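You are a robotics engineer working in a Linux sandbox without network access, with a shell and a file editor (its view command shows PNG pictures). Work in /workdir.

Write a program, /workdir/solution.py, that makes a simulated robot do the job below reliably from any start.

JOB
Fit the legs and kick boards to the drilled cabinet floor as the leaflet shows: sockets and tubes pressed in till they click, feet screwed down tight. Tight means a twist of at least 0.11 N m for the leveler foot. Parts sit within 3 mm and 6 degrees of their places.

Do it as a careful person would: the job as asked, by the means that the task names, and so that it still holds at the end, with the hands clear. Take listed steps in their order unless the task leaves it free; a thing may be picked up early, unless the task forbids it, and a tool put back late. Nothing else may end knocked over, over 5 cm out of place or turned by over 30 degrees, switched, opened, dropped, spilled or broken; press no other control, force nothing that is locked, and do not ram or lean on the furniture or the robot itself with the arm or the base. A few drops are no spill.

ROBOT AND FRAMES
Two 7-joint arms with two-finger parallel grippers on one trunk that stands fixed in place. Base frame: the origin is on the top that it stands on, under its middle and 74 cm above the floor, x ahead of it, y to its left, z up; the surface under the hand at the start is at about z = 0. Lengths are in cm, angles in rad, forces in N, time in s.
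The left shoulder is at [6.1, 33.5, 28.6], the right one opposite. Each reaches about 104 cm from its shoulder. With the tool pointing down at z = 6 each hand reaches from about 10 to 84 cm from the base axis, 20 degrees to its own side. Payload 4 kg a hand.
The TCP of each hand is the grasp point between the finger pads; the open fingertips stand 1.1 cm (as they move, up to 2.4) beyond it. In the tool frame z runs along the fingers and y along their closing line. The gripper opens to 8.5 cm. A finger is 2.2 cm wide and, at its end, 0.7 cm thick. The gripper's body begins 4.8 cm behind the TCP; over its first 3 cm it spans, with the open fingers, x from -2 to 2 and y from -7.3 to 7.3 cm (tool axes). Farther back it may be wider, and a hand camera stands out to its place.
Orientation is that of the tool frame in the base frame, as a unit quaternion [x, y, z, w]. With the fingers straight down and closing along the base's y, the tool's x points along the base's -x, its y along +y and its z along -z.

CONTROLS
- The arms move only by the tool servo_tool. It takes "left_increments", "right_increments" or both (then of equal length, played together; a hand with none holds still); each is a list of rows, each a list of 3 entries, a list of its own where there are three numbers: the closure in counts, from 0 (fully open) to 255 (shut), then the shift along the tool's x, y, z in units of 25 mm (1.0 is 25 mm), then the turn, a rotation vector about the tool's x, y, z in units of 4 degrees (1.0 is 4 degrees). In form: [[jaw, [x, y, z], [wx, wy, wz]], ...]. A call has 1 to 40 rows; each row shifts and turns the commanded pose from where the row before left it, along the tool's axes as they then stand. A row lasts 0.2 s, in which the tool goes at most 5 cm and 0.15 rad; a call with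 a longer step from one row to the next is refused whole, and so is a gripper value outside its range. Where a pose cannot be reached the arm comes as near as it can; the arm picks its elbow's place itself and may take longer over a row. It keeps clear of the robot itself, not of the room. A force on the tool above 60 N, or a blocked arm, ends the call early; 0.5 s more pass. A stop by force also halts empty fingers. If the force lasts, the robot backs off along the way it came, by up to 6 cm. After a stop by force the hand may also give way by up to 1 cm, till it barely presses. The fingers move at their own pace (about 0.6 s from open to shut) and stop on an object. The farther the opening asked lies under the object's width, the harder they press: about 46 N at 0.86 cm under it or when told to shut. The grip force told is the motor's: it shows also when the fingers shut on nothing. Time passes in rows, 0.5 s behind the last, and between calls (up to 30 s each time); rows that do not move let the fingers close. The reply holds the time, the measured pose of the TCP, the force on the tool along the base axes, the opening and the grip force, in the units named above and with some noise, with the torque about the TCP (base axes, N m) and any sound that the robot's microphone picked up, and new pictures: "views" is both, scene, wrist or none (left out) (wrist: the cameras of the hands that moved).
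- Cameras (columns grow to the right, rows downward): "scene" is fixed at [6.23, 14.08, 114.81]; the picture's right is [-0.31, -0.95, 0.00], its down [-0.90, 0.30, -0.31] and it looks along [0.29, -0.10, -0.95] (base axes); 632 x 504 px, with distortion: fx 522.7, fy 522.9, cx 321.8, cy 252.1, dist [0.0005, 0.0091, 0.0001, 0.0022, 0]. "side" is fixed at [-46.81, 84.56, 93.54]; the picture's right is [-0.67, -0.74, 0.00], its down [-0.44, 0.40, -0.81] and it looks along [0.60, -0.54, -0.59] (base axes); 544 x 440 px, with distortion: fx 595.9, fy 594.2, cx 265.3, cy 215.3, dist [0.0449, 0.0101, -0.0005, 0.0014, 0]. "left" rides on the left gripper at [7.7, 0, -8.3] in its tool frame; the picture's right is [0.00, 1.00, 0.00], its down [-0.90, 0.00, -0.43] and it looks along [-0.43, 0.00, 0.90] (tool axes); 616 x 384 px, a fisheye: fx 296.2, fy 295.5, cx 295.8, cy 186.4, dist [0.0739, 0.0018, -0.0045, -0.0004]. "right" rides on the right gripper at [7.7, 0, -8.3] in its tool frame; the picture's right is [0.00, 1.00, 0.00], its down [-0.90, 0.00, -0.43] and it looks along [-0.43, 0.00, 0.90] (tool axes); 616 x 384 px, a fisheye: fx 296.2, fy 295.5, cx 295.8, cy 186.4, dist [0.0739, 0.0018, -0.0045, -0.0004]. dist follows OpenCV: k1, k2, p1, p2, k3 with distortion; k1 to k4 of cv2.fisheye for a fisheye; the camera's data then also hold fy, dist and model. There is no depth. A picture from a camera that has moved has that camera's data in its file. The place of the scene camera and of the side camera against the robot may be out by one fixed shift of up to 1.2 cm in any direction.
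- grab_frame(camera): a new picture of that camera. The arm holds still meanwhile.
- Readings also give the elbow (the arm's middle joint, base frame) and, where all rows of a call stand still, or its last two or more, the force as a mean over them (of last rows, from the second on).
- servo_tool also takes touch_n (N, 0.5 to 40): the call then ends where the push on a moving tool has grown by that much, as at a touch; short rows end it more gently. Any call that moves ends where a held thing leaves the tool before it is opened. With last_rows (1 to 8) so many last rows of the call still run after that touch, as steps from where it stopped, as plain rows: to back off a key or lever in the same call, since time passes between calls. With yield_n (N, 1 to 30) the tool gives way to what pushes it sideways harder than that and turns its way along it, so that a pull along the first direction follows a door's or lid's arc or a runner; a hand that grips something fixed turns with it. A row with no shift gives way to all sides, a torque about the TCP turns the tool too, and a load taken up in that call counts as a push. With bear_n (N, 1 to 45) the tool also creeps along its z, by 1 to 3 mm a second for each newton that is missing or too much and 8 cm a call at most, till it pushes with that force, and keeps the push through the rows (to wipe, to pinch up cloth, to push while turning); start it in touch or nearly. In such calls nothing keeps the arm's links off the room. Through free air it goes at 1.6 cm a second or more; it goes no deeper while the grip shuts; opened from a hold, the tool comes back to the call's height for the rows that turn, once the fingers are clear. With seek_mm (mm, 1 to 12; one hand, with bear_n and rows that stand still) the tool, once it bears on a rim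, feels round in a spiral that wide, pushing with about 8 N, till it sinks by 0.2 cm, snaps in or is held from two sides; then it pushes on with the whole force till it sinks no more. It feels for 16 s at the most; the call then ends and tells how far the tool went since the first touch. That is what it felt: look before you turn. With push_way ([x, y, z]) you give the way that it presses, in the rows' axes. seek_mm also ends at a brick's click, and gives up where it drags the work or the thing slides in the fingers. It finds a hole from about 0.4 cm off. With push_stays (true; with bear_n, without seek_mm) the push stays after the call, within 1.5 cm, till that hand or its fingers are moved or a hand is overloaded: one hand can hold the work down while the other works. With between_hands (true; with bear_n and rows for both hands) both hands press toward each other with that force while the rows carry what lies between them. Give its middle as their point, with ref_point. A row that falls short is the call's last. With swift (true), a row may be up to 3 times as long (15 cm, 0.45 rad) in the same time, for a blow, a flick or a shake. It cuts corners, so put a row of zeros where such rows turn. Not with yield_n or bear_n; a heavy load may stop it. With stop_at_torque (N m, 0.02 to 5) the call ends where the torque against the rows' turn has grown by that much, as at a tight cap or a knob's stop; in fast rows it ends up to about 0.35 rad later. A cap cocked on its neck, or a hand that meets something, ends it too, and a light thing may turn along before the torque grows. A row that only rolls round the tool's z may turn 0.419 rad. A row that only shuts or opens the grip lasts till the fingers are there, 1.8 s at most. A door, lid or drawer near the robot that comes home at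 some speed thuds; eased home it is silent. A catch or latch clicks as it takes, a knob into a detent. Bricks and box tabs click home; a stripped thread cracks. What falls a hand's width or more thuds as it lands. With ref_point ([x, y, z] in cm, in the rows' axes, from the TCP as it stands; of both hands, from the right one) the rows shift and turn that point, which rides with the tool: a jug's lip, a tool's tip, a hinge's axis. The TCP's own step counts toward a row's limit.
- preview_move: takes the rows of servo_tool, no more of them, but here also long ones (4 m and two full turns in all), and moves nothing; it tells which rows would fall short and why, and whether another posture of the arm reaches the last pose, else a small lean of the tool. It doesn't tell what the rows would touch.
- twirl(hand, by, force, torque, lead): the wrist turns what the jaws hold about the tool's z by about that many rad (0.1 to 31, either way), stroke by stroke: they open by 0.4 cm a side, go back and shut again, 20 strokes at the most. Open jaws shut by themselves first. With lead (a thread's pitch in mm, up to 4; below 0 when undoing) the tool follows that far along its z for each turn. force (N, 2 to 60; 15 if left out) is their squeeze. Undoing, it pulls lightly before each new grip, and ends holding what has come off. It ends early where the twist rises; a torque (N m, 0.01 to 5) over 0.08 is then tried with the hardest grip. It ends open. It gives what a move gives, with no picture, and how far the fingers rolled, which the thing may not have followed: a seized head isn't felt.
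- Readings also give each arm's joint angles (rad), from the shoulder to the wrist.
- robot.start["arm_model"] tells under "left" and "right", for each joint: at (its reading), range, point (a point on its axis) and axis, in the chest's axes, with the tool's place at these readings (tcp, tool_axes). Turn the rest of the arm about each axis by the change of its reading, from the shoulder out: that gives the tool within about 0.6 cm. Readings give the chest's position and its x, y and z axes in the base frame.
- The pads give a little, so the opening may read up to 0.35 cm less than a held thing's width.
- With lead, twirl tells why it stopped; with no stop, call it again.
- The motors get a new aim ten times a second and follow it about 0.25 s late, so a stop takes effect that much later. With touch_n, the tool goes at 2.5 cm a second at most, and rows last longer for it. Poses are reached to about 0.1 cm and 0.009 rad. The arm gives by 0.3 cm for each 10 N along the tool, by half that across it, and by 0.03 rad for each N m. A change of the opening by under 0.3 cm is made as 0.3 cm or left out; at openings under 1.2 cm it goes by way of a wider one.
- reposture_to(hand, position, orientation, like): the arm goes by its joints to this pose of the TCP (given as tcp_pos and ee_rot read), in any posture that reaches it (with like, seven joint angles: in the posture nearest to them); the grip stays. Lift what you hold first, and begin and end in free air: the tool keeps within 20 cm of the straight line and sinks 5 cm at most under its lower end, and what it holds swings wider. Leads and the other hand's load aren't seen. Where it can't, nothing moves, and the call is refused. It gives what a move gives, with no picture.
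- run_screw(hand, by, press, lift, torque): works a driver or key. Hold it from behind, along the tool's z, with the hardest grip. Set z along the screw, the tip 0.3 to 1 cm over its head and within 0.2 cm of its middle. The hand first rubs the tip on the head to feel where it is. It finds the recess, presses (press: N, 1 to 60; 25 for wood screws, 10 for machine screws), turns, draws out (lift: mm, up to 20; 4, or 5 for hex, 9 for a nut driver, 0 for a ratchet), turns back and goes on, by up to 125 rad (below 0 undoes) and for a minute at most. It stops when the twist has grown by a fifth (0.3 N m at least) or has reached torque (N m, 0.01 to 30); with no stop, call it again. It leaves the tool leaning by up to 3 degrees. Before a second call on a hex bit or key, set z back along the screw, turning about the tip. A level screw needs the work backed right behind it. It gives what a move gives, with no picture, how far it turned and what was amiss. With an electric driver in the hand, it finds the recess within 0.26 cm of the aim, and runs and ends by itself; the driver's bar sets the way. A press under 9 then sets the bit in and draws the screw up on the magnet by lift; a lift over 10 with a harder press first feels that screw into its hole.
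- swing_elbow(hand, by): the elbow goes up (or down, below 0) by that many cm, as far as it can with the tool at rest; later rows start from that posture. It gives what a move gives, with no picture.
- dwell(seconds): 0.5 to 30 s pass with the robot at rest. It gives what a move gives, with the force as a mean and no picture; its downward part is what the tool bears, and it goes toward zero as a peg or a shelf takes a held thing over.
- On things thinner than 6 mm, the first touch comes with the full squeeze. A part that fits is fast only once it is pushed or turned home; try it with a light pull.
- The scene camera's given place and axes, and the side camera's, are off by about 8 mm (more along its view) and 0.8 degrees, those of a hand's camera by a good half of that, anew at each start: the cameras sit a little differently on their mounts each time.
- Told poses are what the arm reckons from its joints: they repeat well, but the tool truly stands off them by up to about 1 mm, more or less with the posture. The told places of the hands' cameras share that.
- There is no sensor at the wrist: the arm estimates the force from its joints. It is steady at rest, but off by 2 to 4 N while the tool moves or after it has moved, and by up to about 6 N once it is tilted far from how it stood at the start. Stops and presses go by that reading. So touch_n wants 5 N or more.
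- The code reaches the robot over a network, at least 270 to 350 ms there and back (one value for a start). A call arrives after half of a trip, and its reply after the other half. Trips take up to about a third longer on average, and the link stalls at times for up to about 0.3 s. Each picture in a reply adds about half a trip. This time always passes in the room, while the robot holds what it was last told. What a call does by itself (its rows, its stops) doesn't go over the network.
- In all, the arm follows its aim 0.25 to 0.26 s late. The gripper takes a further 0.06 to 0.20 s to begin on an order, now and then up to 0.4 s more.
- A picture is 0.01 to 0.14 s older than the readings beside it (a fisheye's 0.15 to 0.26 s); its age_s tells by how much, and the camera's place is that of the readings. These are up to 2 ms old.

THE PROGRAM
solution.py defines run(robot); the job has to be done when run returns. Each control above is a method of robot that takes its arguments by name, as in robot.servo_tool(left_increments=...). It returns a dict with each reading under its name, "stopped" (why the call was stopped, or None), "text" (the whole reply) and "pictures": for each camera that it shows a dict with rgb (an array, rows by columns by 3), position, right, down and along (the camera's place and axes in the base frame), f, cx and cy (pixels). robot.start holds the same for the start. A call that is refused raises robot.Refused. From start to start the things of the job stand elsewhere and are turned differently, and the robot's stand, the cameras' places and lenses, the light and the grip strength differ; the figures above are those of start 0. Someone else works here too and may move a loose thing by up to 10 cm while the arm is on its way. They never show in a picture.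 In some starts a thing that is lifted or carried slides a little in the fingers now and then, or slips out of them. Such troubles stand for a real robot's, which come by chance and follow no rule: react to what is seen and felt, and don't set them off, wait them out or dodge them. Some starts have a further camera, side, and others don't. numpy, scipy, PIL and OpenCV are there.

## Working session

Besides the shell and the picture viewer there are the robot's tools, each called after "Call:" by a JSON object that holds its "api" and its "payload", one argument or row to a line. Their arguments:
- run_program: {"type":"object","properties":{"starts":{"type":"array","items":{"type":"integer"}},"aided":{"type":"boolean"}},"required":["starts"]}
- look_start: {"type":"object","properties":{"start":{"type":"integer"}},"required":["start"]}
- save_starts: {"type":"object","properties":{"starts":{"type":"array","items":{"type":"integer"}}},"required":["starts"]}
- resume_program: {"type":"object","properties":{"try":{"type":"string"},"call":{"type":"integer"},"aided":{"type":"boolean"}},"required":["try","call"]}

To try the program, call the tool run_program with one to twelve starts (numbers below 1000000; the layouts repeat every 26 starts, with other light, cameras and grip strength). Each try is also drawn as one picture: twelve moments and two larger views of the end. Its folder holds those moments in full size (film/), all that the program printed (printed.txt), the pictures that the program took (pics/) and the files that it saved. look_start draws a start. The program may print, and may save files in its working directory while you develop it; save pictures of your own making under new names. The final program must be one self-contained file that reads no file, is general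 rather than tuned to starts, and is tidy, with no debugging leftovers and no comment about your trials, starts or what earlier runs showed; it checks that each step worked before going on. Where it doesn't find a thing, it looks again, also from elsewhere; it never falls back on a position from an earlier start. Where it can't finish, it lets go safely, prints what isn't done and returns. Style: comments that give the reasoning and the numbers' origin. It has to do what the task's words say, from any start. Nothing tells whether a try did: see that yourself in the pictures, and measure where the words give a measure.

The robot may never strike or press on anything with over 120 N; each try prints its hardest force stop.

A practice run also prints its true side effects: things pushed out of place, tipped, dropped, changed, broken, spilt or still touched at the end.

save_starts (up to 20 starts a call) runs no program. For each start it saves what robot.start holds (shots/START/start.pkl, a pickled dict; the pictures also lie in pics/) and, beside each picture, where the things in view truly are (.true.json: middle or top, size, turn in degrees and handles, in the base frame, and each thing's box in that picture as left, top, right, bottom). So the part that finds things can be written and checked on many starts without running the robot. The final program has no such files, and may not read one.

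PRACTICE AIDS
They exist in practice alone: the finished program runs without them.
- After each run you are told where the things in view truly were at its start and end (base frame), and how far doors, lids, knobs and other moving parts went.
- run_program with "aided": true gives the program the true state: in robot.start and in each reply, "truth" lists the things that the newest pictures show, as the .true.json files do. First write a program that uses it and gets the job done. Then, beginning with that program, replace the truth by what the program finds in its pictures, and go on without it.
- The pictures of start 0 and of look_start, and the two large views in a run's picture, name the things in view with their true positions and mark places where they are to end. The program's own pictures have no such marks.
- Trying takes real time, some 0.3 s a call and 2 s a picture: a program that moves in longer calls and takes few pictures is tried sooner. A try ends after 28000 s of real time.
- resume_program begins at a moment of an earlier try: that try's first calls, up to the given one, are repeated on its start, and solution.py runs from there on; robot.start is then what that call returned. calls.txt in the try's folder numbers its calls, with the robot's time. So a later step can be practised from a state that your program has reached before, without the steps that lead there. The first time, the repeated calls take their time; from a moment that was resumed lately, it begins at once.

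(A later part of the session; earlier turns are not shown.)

```bash
cd /workdir && cat src/p4* src/p5*
```

```text
# ======================================================================== moving an arm

class Setback(Exception):
    """A step went otherwise than planned; the job looks again and tries anew."""


class NoWay(Setback):
    """A move has not been begun: there is no room for it, or the robot has refused it."""


ELBOW_ROOM = 0.12                    # joints are planned this far from their ends
WAY_GAP = 2.5                        # free moves keep this far from all that is known
TOUCH = 6                            # the force reading is off by up to 4 N while the tool moves


class Arm:
    """One arm: its readings, its moves, and the ways that it can take between solids."""

    def __init__(self, robot, side):
        self.robot, self.side, self.chain = robot, side, Chain(robot.start, side)
        self.mount = np.eye(4)       # the camera's true pose in the frame of its told one
        self.opening = FULL_OPENING  # as last asked for
        self.load = None             # the thing in the fingers ...
        self.hold = None             # ... and its pose in the tool frame
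        self.clicks = 0              # how many clicks have been heard in its moves
        self.trail = []              # the corners of its last ways
        self.dice = np.random.default_rng(0)
        # Parked, the hand hangs 43 cm up and well out to its own side.
        self.parked = np.array([0.7 if side == "left" else -0.7, -0.1, 0, 1.55, 0, 1.6, 0]) * self.chain.signs
        self.read(robot.start)
        self.aim = self.tool

    # ---------------------------------------------------------------- calls to the robot

    def read(self, reply):
        self.tool = shift(reply[f"{self.side}_tcp_pos"])
        self.tool[:3, :3] = Rotation.from_quat(reply[f"{self.side}_ee_rot"]).as_matrix()
        self.q = np.array(reply[f"{self.side}_joint angles"])
        self.width = reply[f"{self.side}_gripper_width"]
        self.stopped, self.rolled = reply.get("stopped") or "", reply.get("fingers rolled", 0.0)
        self.clicks += any(line.startswith("heard") and "snap" in line for line in reply.get("text", "").splitlines())
        if self.load:
            self.load.pose = self.tool @ self.hold

    def call(self, control, aim, **arguments):
        """Run a control that is meant to end at the aim.

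        Rows add to the commanded pose, which the tool follows to 0.1 cm; after a stop or a push
        the robot goes on from where the tool stands.
        """
        try:
            self.read(getattr(self.robot, control)(**arguments))
        except self.robot.Refused as refusal:
            raise NoWay(f"the {self.side} arm refuses a move: {refusal}") from None
        distance, angle = apart(aim, self.tool)
        self.aim = aim if not self.stopped and distance < 0.25 and angle < 0.02 else self.tool
        if self.load and (self.width < 0.6 or "left the tool" in self.stopped):
            kind, self.load.lost, self.load = self.load.kind, True, None
            raise Setback(f"a {kind} has slipped out of the fingers")
        if "left the tool" in self.stopped:      # the robot also says so of what the fingertips have pressed
            self.stopped = ""
        if self.stopped and control != "twirl" and "as much as was asked" not in self.stopped:
            raise Setback(self.stopped)

    def rows(self, steps, **options):
        """Play steps (poses, each in the frame of the one before) with the opening last asked for."""
        jaw = round(255 * (1 - self.opening / FULL_OPENING))
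        for first in range(0, len(steps), 40):
            aim, rows = self.aim, []
            for step in steps[first:first + 40]:
                aim = aim @ step
                rows.append([jaw, (place(step) / 2.5).tolist(),
                             (Rotation.from_matrix(step[:3, :3]).as_rotvec() / (4 * DEG)).tolist()])
            self.call("servo_tool", aim, **{f"{self.side}_increments": rows}, **options)
            if self.stopped:
                break

    def line(self, goal, pace=2.5, **options):
        """Go straight to a pose, by `pace` cm a row; false if a touch that was asked for stopped the tool."""
        for _ in range(2):           # the first move after a hard push falls up to 2.4 cm short
            distance, angle = apart(self.aim, goal)
            count = max(1, math.ceil(distance / pace), math.ceil(angle / 0.12))
            poses = [between(self.aim, goal, i / count) for i in range(count + 1)]
            self.rows([inv(a) @ b for a, b in zip(poses, poses[1:])], **options)
            if self.stopped or apart(self.tool, goal)[0] < 0.3:
                return not self.stopped
        if apart(self.tool, goal)[0] > 0.6:
            raise Setback(f"the {self.side} arm falls short of a pose")
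        return True

    def exactly(self, goal):
        """Go through free air to a pose, and once more where the servo leaves more over than it mostly does."""
        free = self.line(goal, 0.5, touch_n=TOUCH + 6)
        distance, angle = apart(self.tool, goal)
        if free and (distance > 0.12 or angle > 0.012):
            free = self.line(goal @ inv(self.tool) @ self.aim, touch_n=TOUCH + 6)
        if not free:
            raise Setback(f"the {self.side} hand has met something")

    def rise(self, by, pace=2.0, **options):
        return self.line(shift(by * Z) @ self.aim, pace, **options)

    def bear(self, force, rows, **options):
        """Push straight down with a force, for so many rows."""
        self.rows([np.eye(4)] * rows, bear_n=force, push_way=(-self.tool[2, :3]).tolist(), **options)
        self.aim = self.tool

    def fingers(self, opening):
        self.opening = opening
        self.rows([np.eye(4)])

    def twirl(self, by, torque):
        """Screw what is between the fingers down; true if the twist has risen to the torque."""
        self.call("twirl", self.tool, hand=self.side, by=by, torque=torque, lead=10 * PITCH)
        self.aim, self.opening = self.tool, self.width
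        return "twist" in self.stopped

    def repose(self, q):
        """Go by the joints, in two legs where the robot would refuse the whole way or has done so.

        It wants the tool near the straight line, and finds no posture where the wrist is straight.
        """
        postures = np.linspace(self.q, q, 15)
        way = place(self.chain.forward(postures)[0])
        along = unit(way[-1] - way[0])
        aside = way - way[0] - np.clip((way - way[0]) @ along, 0, length(way[-1] - way[0]))[:, None] * along
        if length(aside).max() < 16 and way[:, 2].min() > min(way[0, 2], way[-1, 2]) - 3.5:
            goal = self.chain.forward(q)[0]
            try:
                self.call("reposture_to", goal, hand=self.side, position=place(goal).tolist(),
                          orientation=Rotation.from_matrix(goal[:3, :3]).as_quat().tolist(), like=q.tolist())
                return
            except NoWay:
                if np.abs(q - self.q).max() < 0.4:
                    raise
        self.repose(max(postures[[7, 5, 9, 3, 11]], key=lambda middle: min(abs(middle[5]), 0.3)))
        self.repose(q)

    # ---------------------------------------------------------------- room for the arm

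    def hand_balls(self, opening=None):
        opening = self.width if opening is None else opening
        return np.vstack([pad_balls(opening), body_balls(opening)])

    def balls(self):
        """Middles and radii of the balls that cover the whole arm as it stands."""
        (links, radii), hand = self.chain.link_balls(self.q), self.hand_balls()
        return np.vstack([links, carry(self.tool, hand[:, :3])]), np.concatenate([radii, hand[:, 3]])

    def solids(self, q):
        """The arm in a posture, as an obstacle to the other one."""
        (links, radii), hand, tool = self.chain.link_balls(q), body_balls(FULL_OPENING), self.chain.forward(q)[0]
        middles, radii = np.vstack([links, carry(tool, hand[:, :3])]), np.concatenate([radii, hand[:, 3]])
        tip = place(tool @ shift([0, 0, -3]))
        return [Solid(shift(middle), np.full(3, radius), True)
                for middle, radius in [*zip(middles[radii > 2.9], radii[radii > 2.9]), (tip, 7.5)]]

    def link_gaps(self, q, solids):
        """The links' gap from the solids, the table and, from the elbow on, the arm's own column."""
        middles, radii = self.chain.link_balls(q)
        return np.minimum.reduce([gaps(middles[:, 2:], radii[2:], solids),
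                                  gaps(middles[:, 5:], radii[5:], COLUMNS[self.side]),
                                  (middles[..., 2] - radii).min(1)])

    def hand_gaps(self, tools, hand, solids):
        """The gap of balls that ride with the tool from the solids, the table and the arm's column."""
        middles = carry(tools, hand[:, :3])
        return np.minimum(gaps(middles, hand[:, 3], solids + COLUMNS[self.side] + [self.shoulder()]),
                          (middles[..., 2] - hand[:, 3]).min(1))

    def shoulder(self):
        return Solid(shift([*self.chain.points[0, :2], 30]), np.array([7.0, 7.0, 7.0]), True)

    def postures(self, tools, solids, start=None):
        """For each tool pose the best joints and their cost (infinite where there are none).

        Dear are: a long way from `start`, a joint near its end, a straight wrist or elbow (where
        the joints race), a wrist bent backward (the way there leads through the straight one),
        a leaning elbow, and links close to something.
        """
        q = self.chain.postures(tools)
        with np.errstate(invalid="ignore"):
            room, bend = self.chain.room(q), np.minimum(np.abs(q[..., 5]), q[..., 3])
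            way = np.abs(q - (self.q if start is None else start)) * [1, 1, 1, 1, 1, 1, 0.5]
            cost = (0.4 * way.max(-1) + 3 * np.maximum(0.4 - room, 0) + 4 * np.maximum(0.6 - bend, 0)
                    + 2.5 * (q[..., 5] < 0) + 0.3 * np.abs(q[..., 2]))
            cost = np.where((room > ELBOW_ROOM) & (bend > 0.25), cost, np.inf)
        some = np.isfinite(cost)
        if some.any():
            gap = self.link_gaps(q[some], solids)
            cost[some] += np.where(gap > 1.0, 0.5 * (3 - gap), np.inf)
        rows, best = np.arange(len(q)), cost.argmin(1)
        return q[rows, best], cost[rows, best]

    def track(self, q, goal, solids):
        """The joints after a straight move of the tool from posture q, or None if it is not to be made."""
        start = self.chain.forward(q)[0]
        distance, angle = apart(start, goal)
        way = [q]
        for share in np.linspace(0, 1, 2 + int(distance / 2 + angle / 0.1))[1:]:
            way.append(self.chain.follow(way[-1], between(start, goal, share)))
        way = np.array(way)
        if (apart(self.chain.forward(way[-1])[0], goal)[0] < 0.05 and self.chain.room(way).min() > 0.05
                and np.abs(np.diff(way, axis=0)).max() < 0.35 and self.link_gaps(way, solids).min() > 0.5):
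            return way[-1]
        return None

    def route(self, goal, solids):
        """Corners of a free way through joint space from here to the goal posture, or None."""
        ways = (self.draw_route(goal, solids, spread) for spread in (0.3, 0.45, 0.2, 0.6))
        return next((way for way in ways if way is not None), None)

    def draw_route(self, goal, solids, spread):
        """One search for such a way.

        The corners are drawn from the two ends lifted straight up or shifted aside, from the way that
        the arm has come by, and from random postures between; the shortest chain is checked leg by
        leg until one is free.
        """
        hand = self.hand_balls()
        if self.load:
            hand = np.vstack([hand, np.c_[carry(self.hold, balls(self.load.kind)),
                                          np.zeros(len(balls(self.load.kind)))]])

        def gap(q):
            tools = self.chain.forward(q)[0]
            lowest = (carry(tools, hand[:, :3])[..., 2] - hand[:, 3]).min(1)
            return np.minimum(self.link_gaps(q, solids), self.hand_gaps(tools, hand, solids)), lowest

        nodes = [self.q, goal]
        for q in (self.q, goal):
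            for _ in range(4):
                q = self.chain.follow(q, shift([0, 0, 6]) @ self.chain.forward(q)[0], 5)
                nodes.append(q)
        share = self.dice.random((80, 1))
        nodes += list(nodes[3] + share * (nodes[7] - nodes[3]) + self.dice.normal(0, spread, (80, 7)))
        for q in (self.q, goal):
            aside = shift(self.dice.uniform([-1, -1, 0], [1, 1, 1], (16, 3)) * 50 * spread)
            nodes += list(self.chain.follow(np.tile(q, (16, 1)), aside @ self.chain.forward(q)[0], 5))
        nodes = np.array(nodes + self.trail)
        clear, lowest = gap(nodes)
        # Ends that are near something excuse a way as near; low flat things are flown over in any case.
        least, floor = min(WAY_GAP, *(clear[:2] - 0.3)), min(10, *(lowest[:2] - 1))
        good = (clear > least) & (lowest > floor) & (self.chain.room(nodes) > 0.05) & (np.abs(nodes[:, 5]) > 0.25)
        good[:2] = True
        nodes = nodes[good]
        swing = np.abs(nodes[:, None] - nodes).max(-1)
        # A halt costs as much as 0.4 rad. A load is best carried low, where a fall does it no harm.
        cost = swing + 0.4 + (0.02 * (lowest[good, None] + lowest[good]) if self.load else 0)
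        checked = set()
        for _ in range(150):
            total, before = dijkstra(cost, indices=1, return_predecessors=True)
            if not np.isfinite(total[0]):
                break
            way = [0]
            while way[-1] != 1:
                way.append(before[way[-1]])
            for a, b in zip(way, way[1:]):
                if (a, b) not in checked:
                    clear, lowest = gap(np.linspace(nodes[a], nodes[b], 3 + int(swing[a, b] / 0.025)))
                    if clear.min() < least or lowest.min() < floor:
                        cost[a, b] = cost[b, a] = np.inf
                        break
                    checked.add((a, b))
            else:
                return nodes[way[1:]]
        return None

    def travel(self, goal, solids):
        """Take a free way to the goal posture."""
        way = self.route(goal, solids)
        if way is None:
            raise NoWay(f"the {self.side} arm finds no free way")
        self.trail = [*self.trail[-4:], self.q, *way]
        for q in way:
            self.repose(q)


# ======================================================================== choosing grips

# A grip: tool poses in the part's frame (all round the axis for a round part), the part's width
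# there, what speaks against it, and whether it is firm and upright enough to fit the part with.
Grip = collections.namedtuple("Grip", "tools width cost fits")
Stand = collections.namedtuple("Stand", "cost tool q opening")      # one of those poses as an arm can take it
Plan = collections.namedtuple("Plan", "cost arm part grip pick goal put")
LIFT = 7.0                           # parts are approached from, and lifted to, this far above
PICK_PLAYS, PUT_PLAYS = (2.6, 1.4, 0.8), (1.4, 0.8)     # how much wider than a part the fingers open
AROUND = np.arange(0, 360, 15)


def grip(point, width, spins, pitch, bite, cost, fits=True, aside=0.0):
    """Fingers round a point of the part, pitched by degrees, their tips `bite` cm past the point."""
    tool = turn(Y, pitch * DEG) @ DOWN @ shift([aside, 0, bite - tip_reach(width)])
    return Grip(shift(point) @ turn(Z, np.multiply(spins, DEG)) @ tool, width, cost, fits)


@functools.cache
def grips(kind):
    """The ways to hold a kind, the best first. The steep ones serve to right a part that has fallen over."""
    both, found = (-1, 1), []
    if kind == "socket":             # by the collar, the fingertips just short of the flange; else by the flange
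        found.append(grip([0, 0, 2.9], 3.75, AROUND, 0, 1.05, 0))
        found += [grip([0, 0, 3.3], 3.75, AROUND, s * pitch, 0.9, 0.5 + pitch / 40, pitch < 40)
                  for pitch in (10, 20, 35, 50, 65, 80) for s in both]
        found += [grip([0, 0, 1.4], 5.6, AROUND, s * pitch, 0.7, 3, False) for pitch in (135, 160) for s in both]
    elif kind == "foot":             # by the pad's rim; in the rack the tips cannot go under it
        found += [grip([0, 0, 2.7], 4.78, AROUND, 0, bite, 1.1 - bite) for bite in (1.1, 0.65)]
        found += [grip([0, 0, 2.7], 4.78, AROUND, s * pitch, 0.4, 1 + pitch / 40) for pitch in (10, 20, 35) for s in both]
        found += [grip([0, 0, 2.7], 4.78, AROUND, 0, 0.4, 3, False, 0.7 * s) for s in both]
        found += [grip([0, 0, 2.5], 4.78, AROUND, s * pitch, 0.6, 2.5, pitch < 60) for pitch in (50, 70) for s in both]
        found += [grip([0, 0, 2.2], 4.78, AROUND, s * pitch, 0.25, 3, False) for pitch in (135, 155) for s in both]
    elif kind == "tube":
        found += [grip([0, 0, 6.6], 2.8, AROUND, pitch, 1.5, abs(pitch) / 40) for pitch in (0, -25, 25)]
        # Lying, its axis is 1.4 over the table, and a fingertip's corner may go 1.15 under the axis.
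        for pitch, s, z, under in itertools.product(range(45, 136, 15), both, (5.4, 7.6, 1.8), (1.15, 0.6)):
            bite = (under - 1.1 * abs(math.cos(pitch * DEG))) / math.sin(pitch * DEG)
            cost, fits = 0.5 + abs(z - 5.4) / 3 + 2 * (1.15 - under), pitch <= 60 and z > 5 and under > 1
            found.append(grip([0, 0, z], 2.8, AROUND, s * pitch, bite, cost, fits))
    elif kind == "connector":        # by its top, best with the camera before a channel
        found += [grip([0.4, 0.4, z], 2.58, [spin], pitch, 1.2, abs(pitch) / 40 + z - 8.4 + 0.5 * (spin < 180))
                  for spin in (0, 90, 180, 270) for pitch in (0, -20, 20, -40, 40) for z in (8.4, 8.8)]
        found += [grip([0.4, 0.4, z], 2.58, [spin], s * pitch, bite, 2 + (z - 6) / 4, False) for z in (6, 7.8)
                  for spin in (0, 90, 180, 270) for s in both for pitch, bite in ((45, 0.3), (60, 0.55), (90, 1.0))]
    else:                            # boards: across the upper edge, best over the middle; else by a clip
        found += [grip([x, 0, 7.0], 1.2, [spin], pitch, bite, abs(pitch) / 40 + abs(x) / 4 + 1.6 - bite)
                  for spin in (0, 180) for x in (0, -3, 3, -6, 6) for pitch in (0, -20, 20, -40, 40)
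                  for bite in (1.6, 0.0)]
        along, low, high = CLIPS[kind]
        found += [grip([x, CLIP_OUT, (low + high) / 2], 3.6, [90 * s], s * pitch, 0.9, 5, False)
                  for x in along for s in both for pitch in (35, 50, 65)]
    return sorted(found, key=lambda way: way.cost)


def held(arm):
    """The grip that an arm has on its load."""
    return Grip(turn(Z, AROUND[:None if arm.load.kind in ROUND else 1] * DEG) @ inv(arm.hold), arm.width, 0, True)


def levelled(thing):
    """A thing's pose; a round one is turned about its axis till its y lies level."""
    up = thing.pose[2, :2]
    if thing.kind not in ROUND or length(up) < 0.01:
        return thing.pose
    return thing.pose @ turn(Z, math.atan2(up[1], up[0]))


def away(tools):
    """The way by which a hand comes and leaves: as nearly straight up as the plane of its pads allows."""
    across = tools[..., :3, 1]
    return unit(Z - across * across[..., 2:])


def stand(arm, grip, thing, solids, plays, start=None):
    """The best way for an arm to stand in a grip at a thing, or None.

    The hand must get there from above with its fingers open by one of the plays, the first for choice.
    """
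    tools = levelled(thing) @ grip.tools
    tools = tools[(tools[:, 2, 2] < -0.3) & (np.abs(tools[:, 2, 1]) < (0.55 if thing.kind in ROUND else 0.8))]
    near = [solid for solid in solids if solid.distance(thing.middle()[None])[0] < 30]
    if len(tools):
        tools = tools[arm.hand_gaps(tools, pad_balls(grip.width), near) > 0.1]
    if not len(tools):
        return None
    ways = (shift(np.multiply.outer([0, 1.5, 3, 5, LIFT], away(tools))) @ tools).reshape(-1, 4, 4)

    def gap(hand, solids):
        return arm.hand_gaps(ways, hand, solids).reshape(5, -1).min(0)

    cost, openings = np.full((2, len(tools)), np.inf)
    itself = [] if arm.load else thing.solids()
    for i, opening in enumerate(np.minimum(grip.width + np.array(plays), FULL_OPENING)):
        if np.isinf(cost).any():
            body = gap(body_balls(opening), near)
            free = (np.isinf(cost) & (body > 0.25) & (gap(pad_balls(opening + 0.2), near) > 0.1)
                    & (gap(arm.hand_balls(opening), itself) > 0))
            cost[free], openings[free] = 0.5 * i + 0.6 * np.maximum(1.8 - body[free], 0), opening
    tools, cost, openings = (values[np.isfinite(cost)] for values in (tools, cost, openings))
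    if not len(tools):
        return None
    q, posture_cost = arm.postures(tools, solids, start)
    cost += posture_cost + 1.5 * (1 + tools[:, 2, 2]) + 4 * np.abs(tools[:, 2, 1])      # best upright and level
    for tool in thing.tried:         # a stand that has failed, or its mirror image, would fail again
        cost += 3 * ((length(place(tools) - place(tool)) < 1.5) & (np.abs(tools[:, :3, 1] @ tool[:3, 1]) > 0.9)
                     & (tools[:, :3, 2] @ tool[:3, 2] > 0.98))
    for i in np.argsort(cost)[:3]:
        if np.isfinite(cost[i]) and arm.track(q[i], shift(LIFT * away(tools[i])) @ tools[i], solids) is not None:
            return Stand(cost[i], tools[i], q[i], openings[i])
    return None


class Planner:
    """Finds the arm and the grip that bring a part to a goal, while all else stays as it is."""

    def __init__(self, arms, solids):
        """solids(arm, part) gives what is in an arm's way besides that part."""
        self.arms, self.solids, self.stands = arms, functools.cache(solids), {}

    def stand(self, arm, way, thing, part, plays):
        key = arm, id(way), thing, part, plays
        if key not in self.stands:
            self.stands[key] = stand(arm, way, thing, self.solids(arm, part), plays)
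        return self.stands[key]

    def best(self, part, start, goals, fitting):
        """The best plan that takes the part from a start to one of the goals (all things of its kind)."""
        best = None
        for way in grips(part.kind):
            if best and best.cost < way.cost + 2:       # picking and putting hardly ever cost less
                break
            for arm in self.arms if way.fits or not fitting else ():
                pick = self.stand(arm, way, start, part, PICK_PLAYS)
                for goal in goals if pick else ():
                    put = self.stand(arm, way, goal, part, PUT_PLAYS)
                    if put and (not best or way.cost + pick.cost + put.cost < best.cost):
                        best = Plan(way.cost + pick.cost + put.cost, arm, part, way, pick, goal, put)
        return best

    def smoothed(self, plan):
        """The plan with its two postures as much alike as may be, so that the load swings little."""
        solids = self.solids(plan.arm, plan.part)
        put = stand(plan.arm, plan.grip, plan.goal, solids, PUT_PLAYS, plan.pick.q) or plan.put
        pick = stand(plan.arm, plan.grip, plan.part, solids, PICK_PLAYS, put.q) or plan.pick
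        return plan._replace(pick=pick, put=put)

    def direct(self, parts, seats):
        """The best plan that fits one of the parts in one of the seats, or None."""
        return cheapest(self.best(part, part, seats, True) for part in parts)

    def fits(self, goal, part):
        """Whether there is room to set a part down in the pose of a goal."""
        points = goal.points()
        return gaps(points[None, points[:, 2] > goal.lowest() + 1], 0, self.solids(self.arms[0], part))[0] > 0.9

    def staged(self, part, seats, spots, later=None):
        """The best plan that sets a part down on one of the spots, so that a later planner can fit it from there.

        Failing that, a part that has fallen over is at least turned toward upright.
        """
        kind, found, partly = part.kind, [], []
        for tilt in RESTS[kind]:
            for spot in spots:
                for pose in spun(shift(spot) @ resting(kind, tilt), kind, 8 if tilt % 180 or kind not in ROUND else 1):
                    goal = Thing(kind, pose)
                    first = self.fits(goal, part) and self.best(part, part, [goal], False)
                    second = first and (later or self).best(part, goal, seats, True)
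                    if second:
                        found.append(first._replace(cost=first.cost + second.cost))
                    elif first and goal.tilt() < part.tilt() - 30:
                        partly.append(first._replace(cost=first.cost + goal.tilt() / 20))
                if len(found) > 2:
                    break
            if found:
                break
        return cheapest(found or partly)

    def shoved(self, part, inland):
        """The best plan that slides a part, with shut fingertips, to where a hand can grip it.

        That frees a tube that lies between the racks. Long things are pushed along their axes only.
        inland(point) tells how far a point is from the table's edge.
        """
        others, found = self.solids(self.arms[0], part), []
        lying = part.kind in END_OVER and abs(part.tilt() - 90) < 30
        for bearing in math.atan2(*part.pose[1::-1, 2]) / DEG + np.arange(0, 360, 180 if lying else 45):
            way, free = turn(Z, bearing * DEG)[:3, 0], 0
            while free < 27 and inland(part.middle() + free * way) > 7:
                if gaps(part.points()[None] + (free + 1) * way + 0.3 * Z, 0, others)[0] < -0.25:
                    break
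                free += 1
            pokes, goals = list(self.pokes(part, bearing)) if free else [], []
            for far in range(free, 0, -3) if pokes else ():
                goal = Thing(part.kind, shift(far * way) @ part.pose)
                if taken := self.best(part, goal, [goal], False):
                    goals.append((taken.cost + far / (6 if lying else 3), far, goal))
            for (arm, poke, pick), (cost, far, goal) in itertools.product(pokes, sorted(goals)[:3]):
                tools, solids = shift(np.outer(np.arange(far + 2), way)) @ pick.tool, self.solids(arm, part)
                if (arm.hand_gaps(tools, arm.hand_balls(0), solids).min() > 0.15
                        and arm.track(pick.q, tools[-1], solids) is not None):
                    found.append(Plan(cost + poke.cost + pick.cost, arm, part, poke, pick, goal, None))
        return cheapest(found)

    def pokes(self, part, bearing):
        """Arms, grips and stands that have shut fingertips just behind a part, to push it toward the bearing."""
        way = turn(Z, bearing * DEG)[:3, 0]
        behind = part.middle() - (((part.middle() - part.points()) @ way).max() + 1.9) * way
        for pitch, high, spin in itertools.product((0, -20, 20, -40, 40), (0.4, 1.9), AROUND[::2]):
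            tips = [*behind[:2], part.lowest() + high + 1.1 * math.sin(abs(pitch) * DEG)]
            poke = grip(tips, 0, [bearing + spin], pitch, 0, high + abs(pitch) / 40)
            poke = poke._replace(tools=inv(levelled(part)) @ poke.tools)
            for arm in self.arms:
                if pick := stand(arm, poke, part, self.solids(arm, part), (0,)):
                    yield arm, poke, pick


def cheapest(plans):
    return min(filter(None, plans), key=lambda plan: plan.cost, default=None)
```

```bash
cd /workdir && cat src/p6*
```

```text
# ======================================================================== keeping track of the bench

LOOK_OPENING = 4.2                   # fingers that are shut further hide the middle of the picture


def camera_on(point, bearing, slant, distance):
    """A camera that looks at a point, leaning toward the bearing by `slant` degrees (below 0: away)."""
    return (flat(*point[:2], bearing, point[2]) @ turn(Y, -slant * DEG) @ turn(X, math.pi)
            @ turn(Z, math.pi / 2) @ shift([0, 0, -distance]))


class Bench:
    """What is where, as the hand cameras have seen it."""

    def __init__(self, robot):
        self.robot = robot
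        self.arms = [Arm(robot, "left"), Arm(robot, "right")]
        self.floor, self.racks, self.leaflet, self.parts = None, None, None, []
        # What is in the way but has no model. Till the table's place is known, that is all ahead up to
        # the leaflet's height, and all to the left up to the tripod's.
        self.blocks = [box(22, 120, -120, 120, 0, 29), box(-60, 17, 55, 120, 0, 48)]
        self.misses = []             # parts that were not there when a hand came for them
        self.focus = None            # the thing last worked on

    def other(self, arm):
        return self.arms[arm is self.arms[0]]

    def fitted(self, kind=None):
        return [part for part in self.parts if part.seat is not None and kind in (None, part.kind)]

    def loose(self, kind):
        return [part for part in self.parts if part.seat is None and part.kind == kind]

    def seats(self, kind):
        """The free seats of a kind, as things in the poses in which they are let go."""
        free = [seat for seat in SEATS[kind] if not any(part.seat is seat for part in self.parts)]
        return [Thing(kind, self.floor.pose @ seat @ shift(PROUD.get(kind, 0) * Z), seat) for seat in free]

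    def inland(self, points):
        """How far points lie inside the table's edge."""
        local = (points[..., None, :2] - place(self.racks.pose)[:2]) @ self.racks.pose[:2, :2] - TABLE
        along = unit(np.roll(TABLE, -1, 0) - TABLE)
        return (along[:, 0] * local[..., 1] - along[:, 1] * local[..., 0]).min(-1)

    def things(self, *but):
        return [thing for thing in (self.floor, self.racks, self.leaflet, *self.parts) if thing and thing not in but]

    def obstacles(self, arm, *but, parked=False):
        other = self.other(arm)
        return (POST + [BEHIND_POST] + COLUMNS[other.side] + other.solids(other.parked if parked else other.q)
                + self.blocks + solids_of(self.things(*but, arm.load)))

    def cover(self, *but):
        return hiding(self.things(*but))

    def park(self, arm):
        if np.abs(arm.q - arm.parked).max() > 0.2:
            arm.travel(arm.parked, self.obstacles(arm))

    def go(self, arm, q):
        self.park(self.other(arm))
        arm.travel(q, self.obstacles(arm))

    # ---------------------------------------------------------------- looking

    def look(self, arm):
        return View(self.robot.grab_frame(camera=arm.side)["pictures"][arm.side], arm, self.arms)

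    def look_from(self, arms, cameras):
        """A list with a picture from the handiest of the camera poses (the first for choice), if any can be had."""
        tools, ways = np.array(cameras) @ inv(CAMERA), []
        for arm in arms:
            solids = self.obstacles(arm, parked=True)
            q, cost = arm.postures(tools, solids)
            cost[arm.hand_gaps(tools, arm.hand_balls(), solids) < 2] = np.inf
            ways += [(cost[i] + i / len(cost), arm, q[i]) for i in np.flatnonzero(np.isfinite(cost))]
        for _, arm, q in sorted(ways, key=lambda way: way[0])[:3]:
            with contextlib.suppress(NoWay):
                self.go(arm, q)
                return [self.look(arm)]
        return []

    def sweep(self, arm, astray=0):
        """Four pictures from 45 cm that cover an arm's half of the bench; `astray` cm off the usual places."""
        side, views = 1 if arm.side == "left" else -1, []
        for x, y, bearing in ((27, 54, 150), (38, 42, 10), (42, 12, -30), (16, 12, -110)):
            eye = [x, side * y, 45] + astray * arm.dice.uniform([-1, -1, -1], [1, 1, 0])
            views += self.look_from([arm], [camera_on(eye, side * (bearing + more) * DEG, slant, 0)
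                                            for slant in (0, 10) for more in (0, -20, 20)])
        return views

    def look_over(self, point, distance, but=None):
        """Three pictures of a place from different sides, for choice with the fingers straight down."""
        views, cover = [], self.cover(but, self.floor, self.racks) + POST
        for bearing in (0, 120, 240):
            cameras = [camera_on(point, (bearing + more) * DEG, slant, distance + back) for back in (0, 6, 12)
                       for slant in (-25, -35, -12) for more in (0, 20, -20, 40, -40)]
            cameras.sort(key=lambda camera: any(solid.hides(place(camera), point[None])[0] for solid in cover))
            views += self.look_from(self.arms, cameras)
        return views

    def circle(self, arm):
        """Three pictures of the floor with the hand turned differently, which tell how its camera sits."""
        middle, views = place(self.floor.pose @ shift([0, 0, FLOOR_TOP])), []
        bearing = math.atan2(*(middle - arm.chain.points[0])[1::-1])
        for aside in (-75, 0, 75):
            views += self.look_from([arm], [camera_on(middle, bearing + (aside + more) * DEG, 0, 32) @ shift([0, 3, 0])
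                                            for more in (0, 15, -15, 30, -30)])
        return views

    def survey(self):
        """Look over the whole bench, calibrate both hand cameras on the floor, and find everything."""
        for arm in self.arms:        # up and back first: the hands may start just over the leaflet
            back = unit((arm.chain.points[0] - place(arm.tool)) * [1, 1, 0])
            with contextlib.suppress(Setback):
                arm.line(shift(6 * back + max(0, 35 - arm.tool[2, 3]) * Z) @ arm.tool, 4)
        views = []
        for astray in (0, 8, 8, 8):
            views += self.sweep(self.arms[1], astray) + self.sweep(self.arms[0], astray)
            if self.find_floor(views) and self.find_furniture(views):
                break
        else:
            raise Setback("the cabinet floor, the racks and the leaflet are not all to be seen")
        views += self.circle(self.arms[0]) + self.circle(self.arms[1])
        self.find_floor(views)
        self.find_furniture(views)
        for fallen in (False, True):
            self.find_parts(views, fallen)

    def find_floor(self, views):
        """Find the cabinet floor wherever it lies, if it shows; its front is the side with the blue label."""
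        mounts, found = {arm: arm.mount for arm in self.arms}, []
        for pose in guesses("floor", np.eye(4), np.arange(0, 180, 5) * DEG, views, [], 2):
            floor = Thing("floor", pose)
            for reach in (14, 5):
                score = fit(floor, views, [], [2, 2, 0, 0, 0, 0.1], reach=reach, mounts=self.arms)
            found.append((score, floor, [arm.mount for arm in self.arms]))
            for arm in self.arms:
                arm.mount = mounts[arm]
        score, floor, mounts = max(found, key=lambda find: find[0], default=(0, None, None))
        if score < (0.3 if self.fitted() else 0.4):
            return False
        for arm, mount in zip(self.arms, mounts):
            arm.mount = mount
        self.floor = self.floor or Thing("floor", floor.pose)

        def likeness(pose):
            self.move_floor(pose)
            label = carry(pose, [(x, y, FLOOR_TOP) for x in range(-2, 6) for y in (-8, -7, -6, -5)])
            return (shade(label, views, [], lambda view: view.tint("label"))
                    + support([edges(part, view, self.cover(part), 3) for part in self.fitted() for view in views]))

        self.move_floor(max(spun(floor.pose, "floor", 2), key=likeness))
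        return True

    def find_furniture(self, views):
        """Find the racks, which tell where the table is, and the leaflet on it; true if both show."""
        def find(kind, yaws, flips, where):
            things = [Thing(kind, pose) for guess in guesses(kind, np.eye(4), yaws * DEG, views, [], 3, where)
                      for pose in spun(guess, kind, flips)]
            for thing, reach in itertools.product(things, (14, 6)):
                thing.score = fit(thing, views, [], [3, 3, 0, 0, 0, 0.15], reach=reach)
            return max((thing for thing in things if thing.score > 0.45), key=lambda thing: thing.score, default=None)

        self.racks = find("racks", np.arange(0, 180, 5), 2, True) or self.racks
        if self.racks:
            yaws = heading(self.racks.pose) / DEG % 360 + np.arange(-30, 31, 5)
            self.leaflet = find("leaflet", yaws, 1, self.inland(CELLS) > 5) or self.leaflet
        if self.leaflet:
            self.blocks = [solid.moved(self.racks.pose) for solid in FIXTURES]
        return bool(self.leaflet)

    def odds(self, thing):
        """What speaks against a find: that a hand has looked there in vain before."""
        return 0.6 ** sum(miss.kind == thing.kind and length(miss.middle() - thing.middle()) < 2 for miss in self.misses)

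    def find_parts(self, views, fallen):
        """Find the parts that are not known yet, on the table but not behind the leaflet; gives them."""
        behind = carry(inv(self.leaflet.pose), np.dstack([CELLS, 0 * CELLS[..., 0]]))
        where, fresh = (self.inland(CELLS) > -3) & ((behind[..., 0] < 0) | (np.abs(behind[..., 1]) > 21)), []
        for kinds in (BOARDS, ("connector", *ROUND)):
            wanted = [kind for kind in kinds for _ in range(len(self.seats(kind)) - len(self.loose(kind)))]
            seats = [seat for kind in kinds for seat in self.seats(kind) if self.focus and kind == self.focus.kind]
            found = search(wanted, views, self.things(), where, fallen, seats, self.odds) if wanted else []
            self.parts += found
            fresh += found
        for part, view in itertools.product(fresh, views):
            if part.kind == "tube" and unit(place(view.pose) - part.middle()) @ part.pose[:3, 2] > 0.7:
                self.read_ends(part, view)
        return fresh

    def follow_floor(self, views):
        """Find the floor, with what is fitted to it, near where it was; true if it is there.

        The fit is free to take up the arm's own error, so that it holds for this hand as it stands.
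        """
        floor, riders = self.floor, self.fitted()
        known = flat(*place(floor.pose)[:2], heading(floor.pose))
        found = [(0.45, known)]      # right fits score 0.63 to 0.88, partly right ones up to 0.52
        for reach, spread in ((8, 0.3), (20, 1.5), (45, 3.0)):
            self.move_floor(known)
            found.append((fit(floor, views, self.cover(floor, *riders), [spread, spread, 0.1, 0.003, 0.003, spread / 25],
                              reach=reach, riders=riders), floor.pose))
            if found[-1][0] > 0.62:
                break
        floor.score, pose = max(found, key=lambda find: find[0])
        self.move_floor(pose)
        return pose is not known

    def check_floor(self, arm):
        """Take a picture from where a hand stands, by which the floor is found anew."""
        view = self.look(arm)
        if not self.follow_floor([view]):
            self.focus, self.floor.lost = self.floor, True
            raise Setback("the cabinet floor is not where it was")
        return view

    def move_floor(self, pose):
        change = pose @ inv(self.floor.pose)
        for thing in (self.floor, *self.fitted()):
            thing.pose = change @ thing.pose

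    def shown(self, thing, views):
        """Those of the views that would show most of a thing where it is thought to be."""
        points, cover = thing.points(), self.cover(thing, *self.fitted())
        return [view for view in best_views(thing, views, cover)
                if view.shows(points, cover).mean() > 0.7 and length(place(view.pose) - thing.middle()) < 60]

    def review(self, point):
        """Look again at a place, and over the whole bench while something is missing."""
        for arm in self.arms:
            if not arm.load and arm.width < LOOK_OPENING:
                arm.fingers(LOOK_OPENING + 1)
        views = self.look_over(point * [1, 1, 0] + 2 * Z, 36)
        for wider in (False, True, False, True, False):
            if wider:
                views += self.sweep(self.arms[1], 8) + self.sweep(self.arms[0], 8)
            if self.shown(self.floor, views) or self.floor.lost:
                self.floor.lost = not self.follow_floor(views) and not self.find_floor(views)
            for part in [part for part in self.parts if part.seat is None]:
                seen = self.shown(part, views)
                if len(seen) > 1 and all(arm.load is not part for arm in self.arms) and not self.refit_part(part, seen):
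                    self.parts.remove(part)
            for part in self.find_parts(views, True):
                views += self.study(part)
            if not self.floor.lost and len(self.parts) == sum(map(len, SEATS.values())):
                break
        if self.floor.lost:
            raise Setback("the cabinet floor is not to be seen")

    def study(self, part):
        """Look at a new find from close by, to tell how it lies or that it is none; gives the pictures."""
        views = self.look_over(part.middle(), 30 if part.kind in BOARDS else 22, part)
        if views and not self.refit_part(part, views, True):
            self.parts.remove(part)
            self.misses.append(part)
            return views
        for seat in self.seats(part.kind):       # a part that has slipped at its seat may have dropped into it
            if length((part.middle() - seat.middle()) * [1, 1, 0.15]) < 0.6 and part.tilt() < 10:
                part.seat = seat.seat
        return views

    def over_seat(self, part, views):
        """How far a fitted part stands over its seat; None if it is not there."""
        seat, cover, found = self.floor.pose @ part.seat, self.cover(part), []
        play = 0.04 if part.kind in ROUND else 0.1
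        for up in np.arange(0, PROUD.get(part.kind, 0.6) + 0.1, 0.6):
            part.pose = shift(up * Z) @ seat
            spread = [play, play, 0.3, 0.01, 0.01, 0.1 if part.kind == "connector" else 0.02]
            found.append((fit(part, views, cover, spread), part.pose))
        part.score, part.pose = max(found, key=lambda find: find[0])
        return part.pose[2, 3] - seat[2, 3] if part.score > LIKELY else None

    def refit_part(self, part, views, fallen=False):
        """Find a loose part near where it was, in pictures from close by; true if it is there."""
        known = self.things(part)
        found = resolve(settle(part.kind, [part.pose], views, known, 8), views, known, fallen, 8)
        part.score = found.score
        if found.score < LIKELY:
            return False
        part.pose = found.pose
        if part.kind == "tube":
            for view in views[:3]:
                self.read_ends(part, view)
        return True

    def expect(self, part, views):
        """Refit a loose part that a hand has come for."""
        if not self.refit_part(part, views):
            self.misses.append(part)
            part.lost = True
            raise Setback(f"a {part.kind} is not where it was")

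    def read_ends(self, tube, view):
        """Add what a picture tells of which end of a tube is open; its pose has that end at the top.

        Seen at a slant, a bore darkens by 0.16 or more from its far lip toward the eye, whatever the
        light; the closed end by 0.04 at most.
        """
        ring, cover = turn(Z, np.arange(12) * math.pi / 6)[:, :3, 0], self.cover(tube)
        for sign, shown in ((1, tube.pose), (-1, tube.pose @ END_OVER["tube"])):
            eye = carry(inv(shown), [place(view.pose)])[0] - 9.1 * Z
            end = shown @ flat(0, 0, math.atan2(eye[1], eye[0]), 9.1)
            if (unit(eye)[2] > 0.45 and view.shows(carry(end, 1.1 * ring), cover).mean() > 0.9
                    and shade(carry(end, 0.9 * ring), [view], [], lambda view: view.tint("table")) < 0.05):
                light = [shade(carry(end, [(x, y, 0) for y in (-0.3, 0, 0.3)]), [view], [], lambda view: view.light)
                         for x in (0.6, 0.3, 0, -0.3, -0.6, -0.8, -1.0)]
                tube.bore += sign * (22 / length(eye)) ** 2 * np.clip(max(light[3:]) - min(light[:3]) - 0.12, -0.12, 0.4)
        if tube.bore < 0:
            tube.pose, tube.bore = tube.pose @ END_OVER["tube"], -tube.bore

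    def check_ends(self, tube):
        """Look at the ends of a tube, as far as a hand camera gets to see them, till they are known."""
        ring = turn(Z, np.arange(8) * math.pi / 4)[:, :3, 0]
        for ends, turns in (((1, 0), (0, -20, 20, -35, 35)), ((1,), (20, -20, 0, 35, -35)), ((0,), (-20, 20, 0, -35, 35))):
            if tube.bore >= 0.2:
                return
            self.focus, cover, cameras = tube, self.cover(tube) + POST, []
            for slant, more, distance, end in itertools.product((50, 40, 33), turns, (22, 30, 17), ends):
                out = tube.pose[:3, 2] * (2 * end - 1)
                rim = carry(tube.pose, 1.2 * ring + 9.1 * end * Z)
                camera = camera_on(rim.mean(0), math.atan2(out[1], out[0]) + more * DEG, -slant, distance)
                if -camera[:3, 2] @ out > 0.5 and not any(solid.hides(place(camera), rim).any() for solid in cover):
                    cameras.append(camera)
            views = self.look_from(self.arms, cameras) if cameras else []
            if views:
                self.expect(tube, views)
        tube.bore = max(tube.bore, 0.2)              # go by the best guess: the wrong end will not click
```

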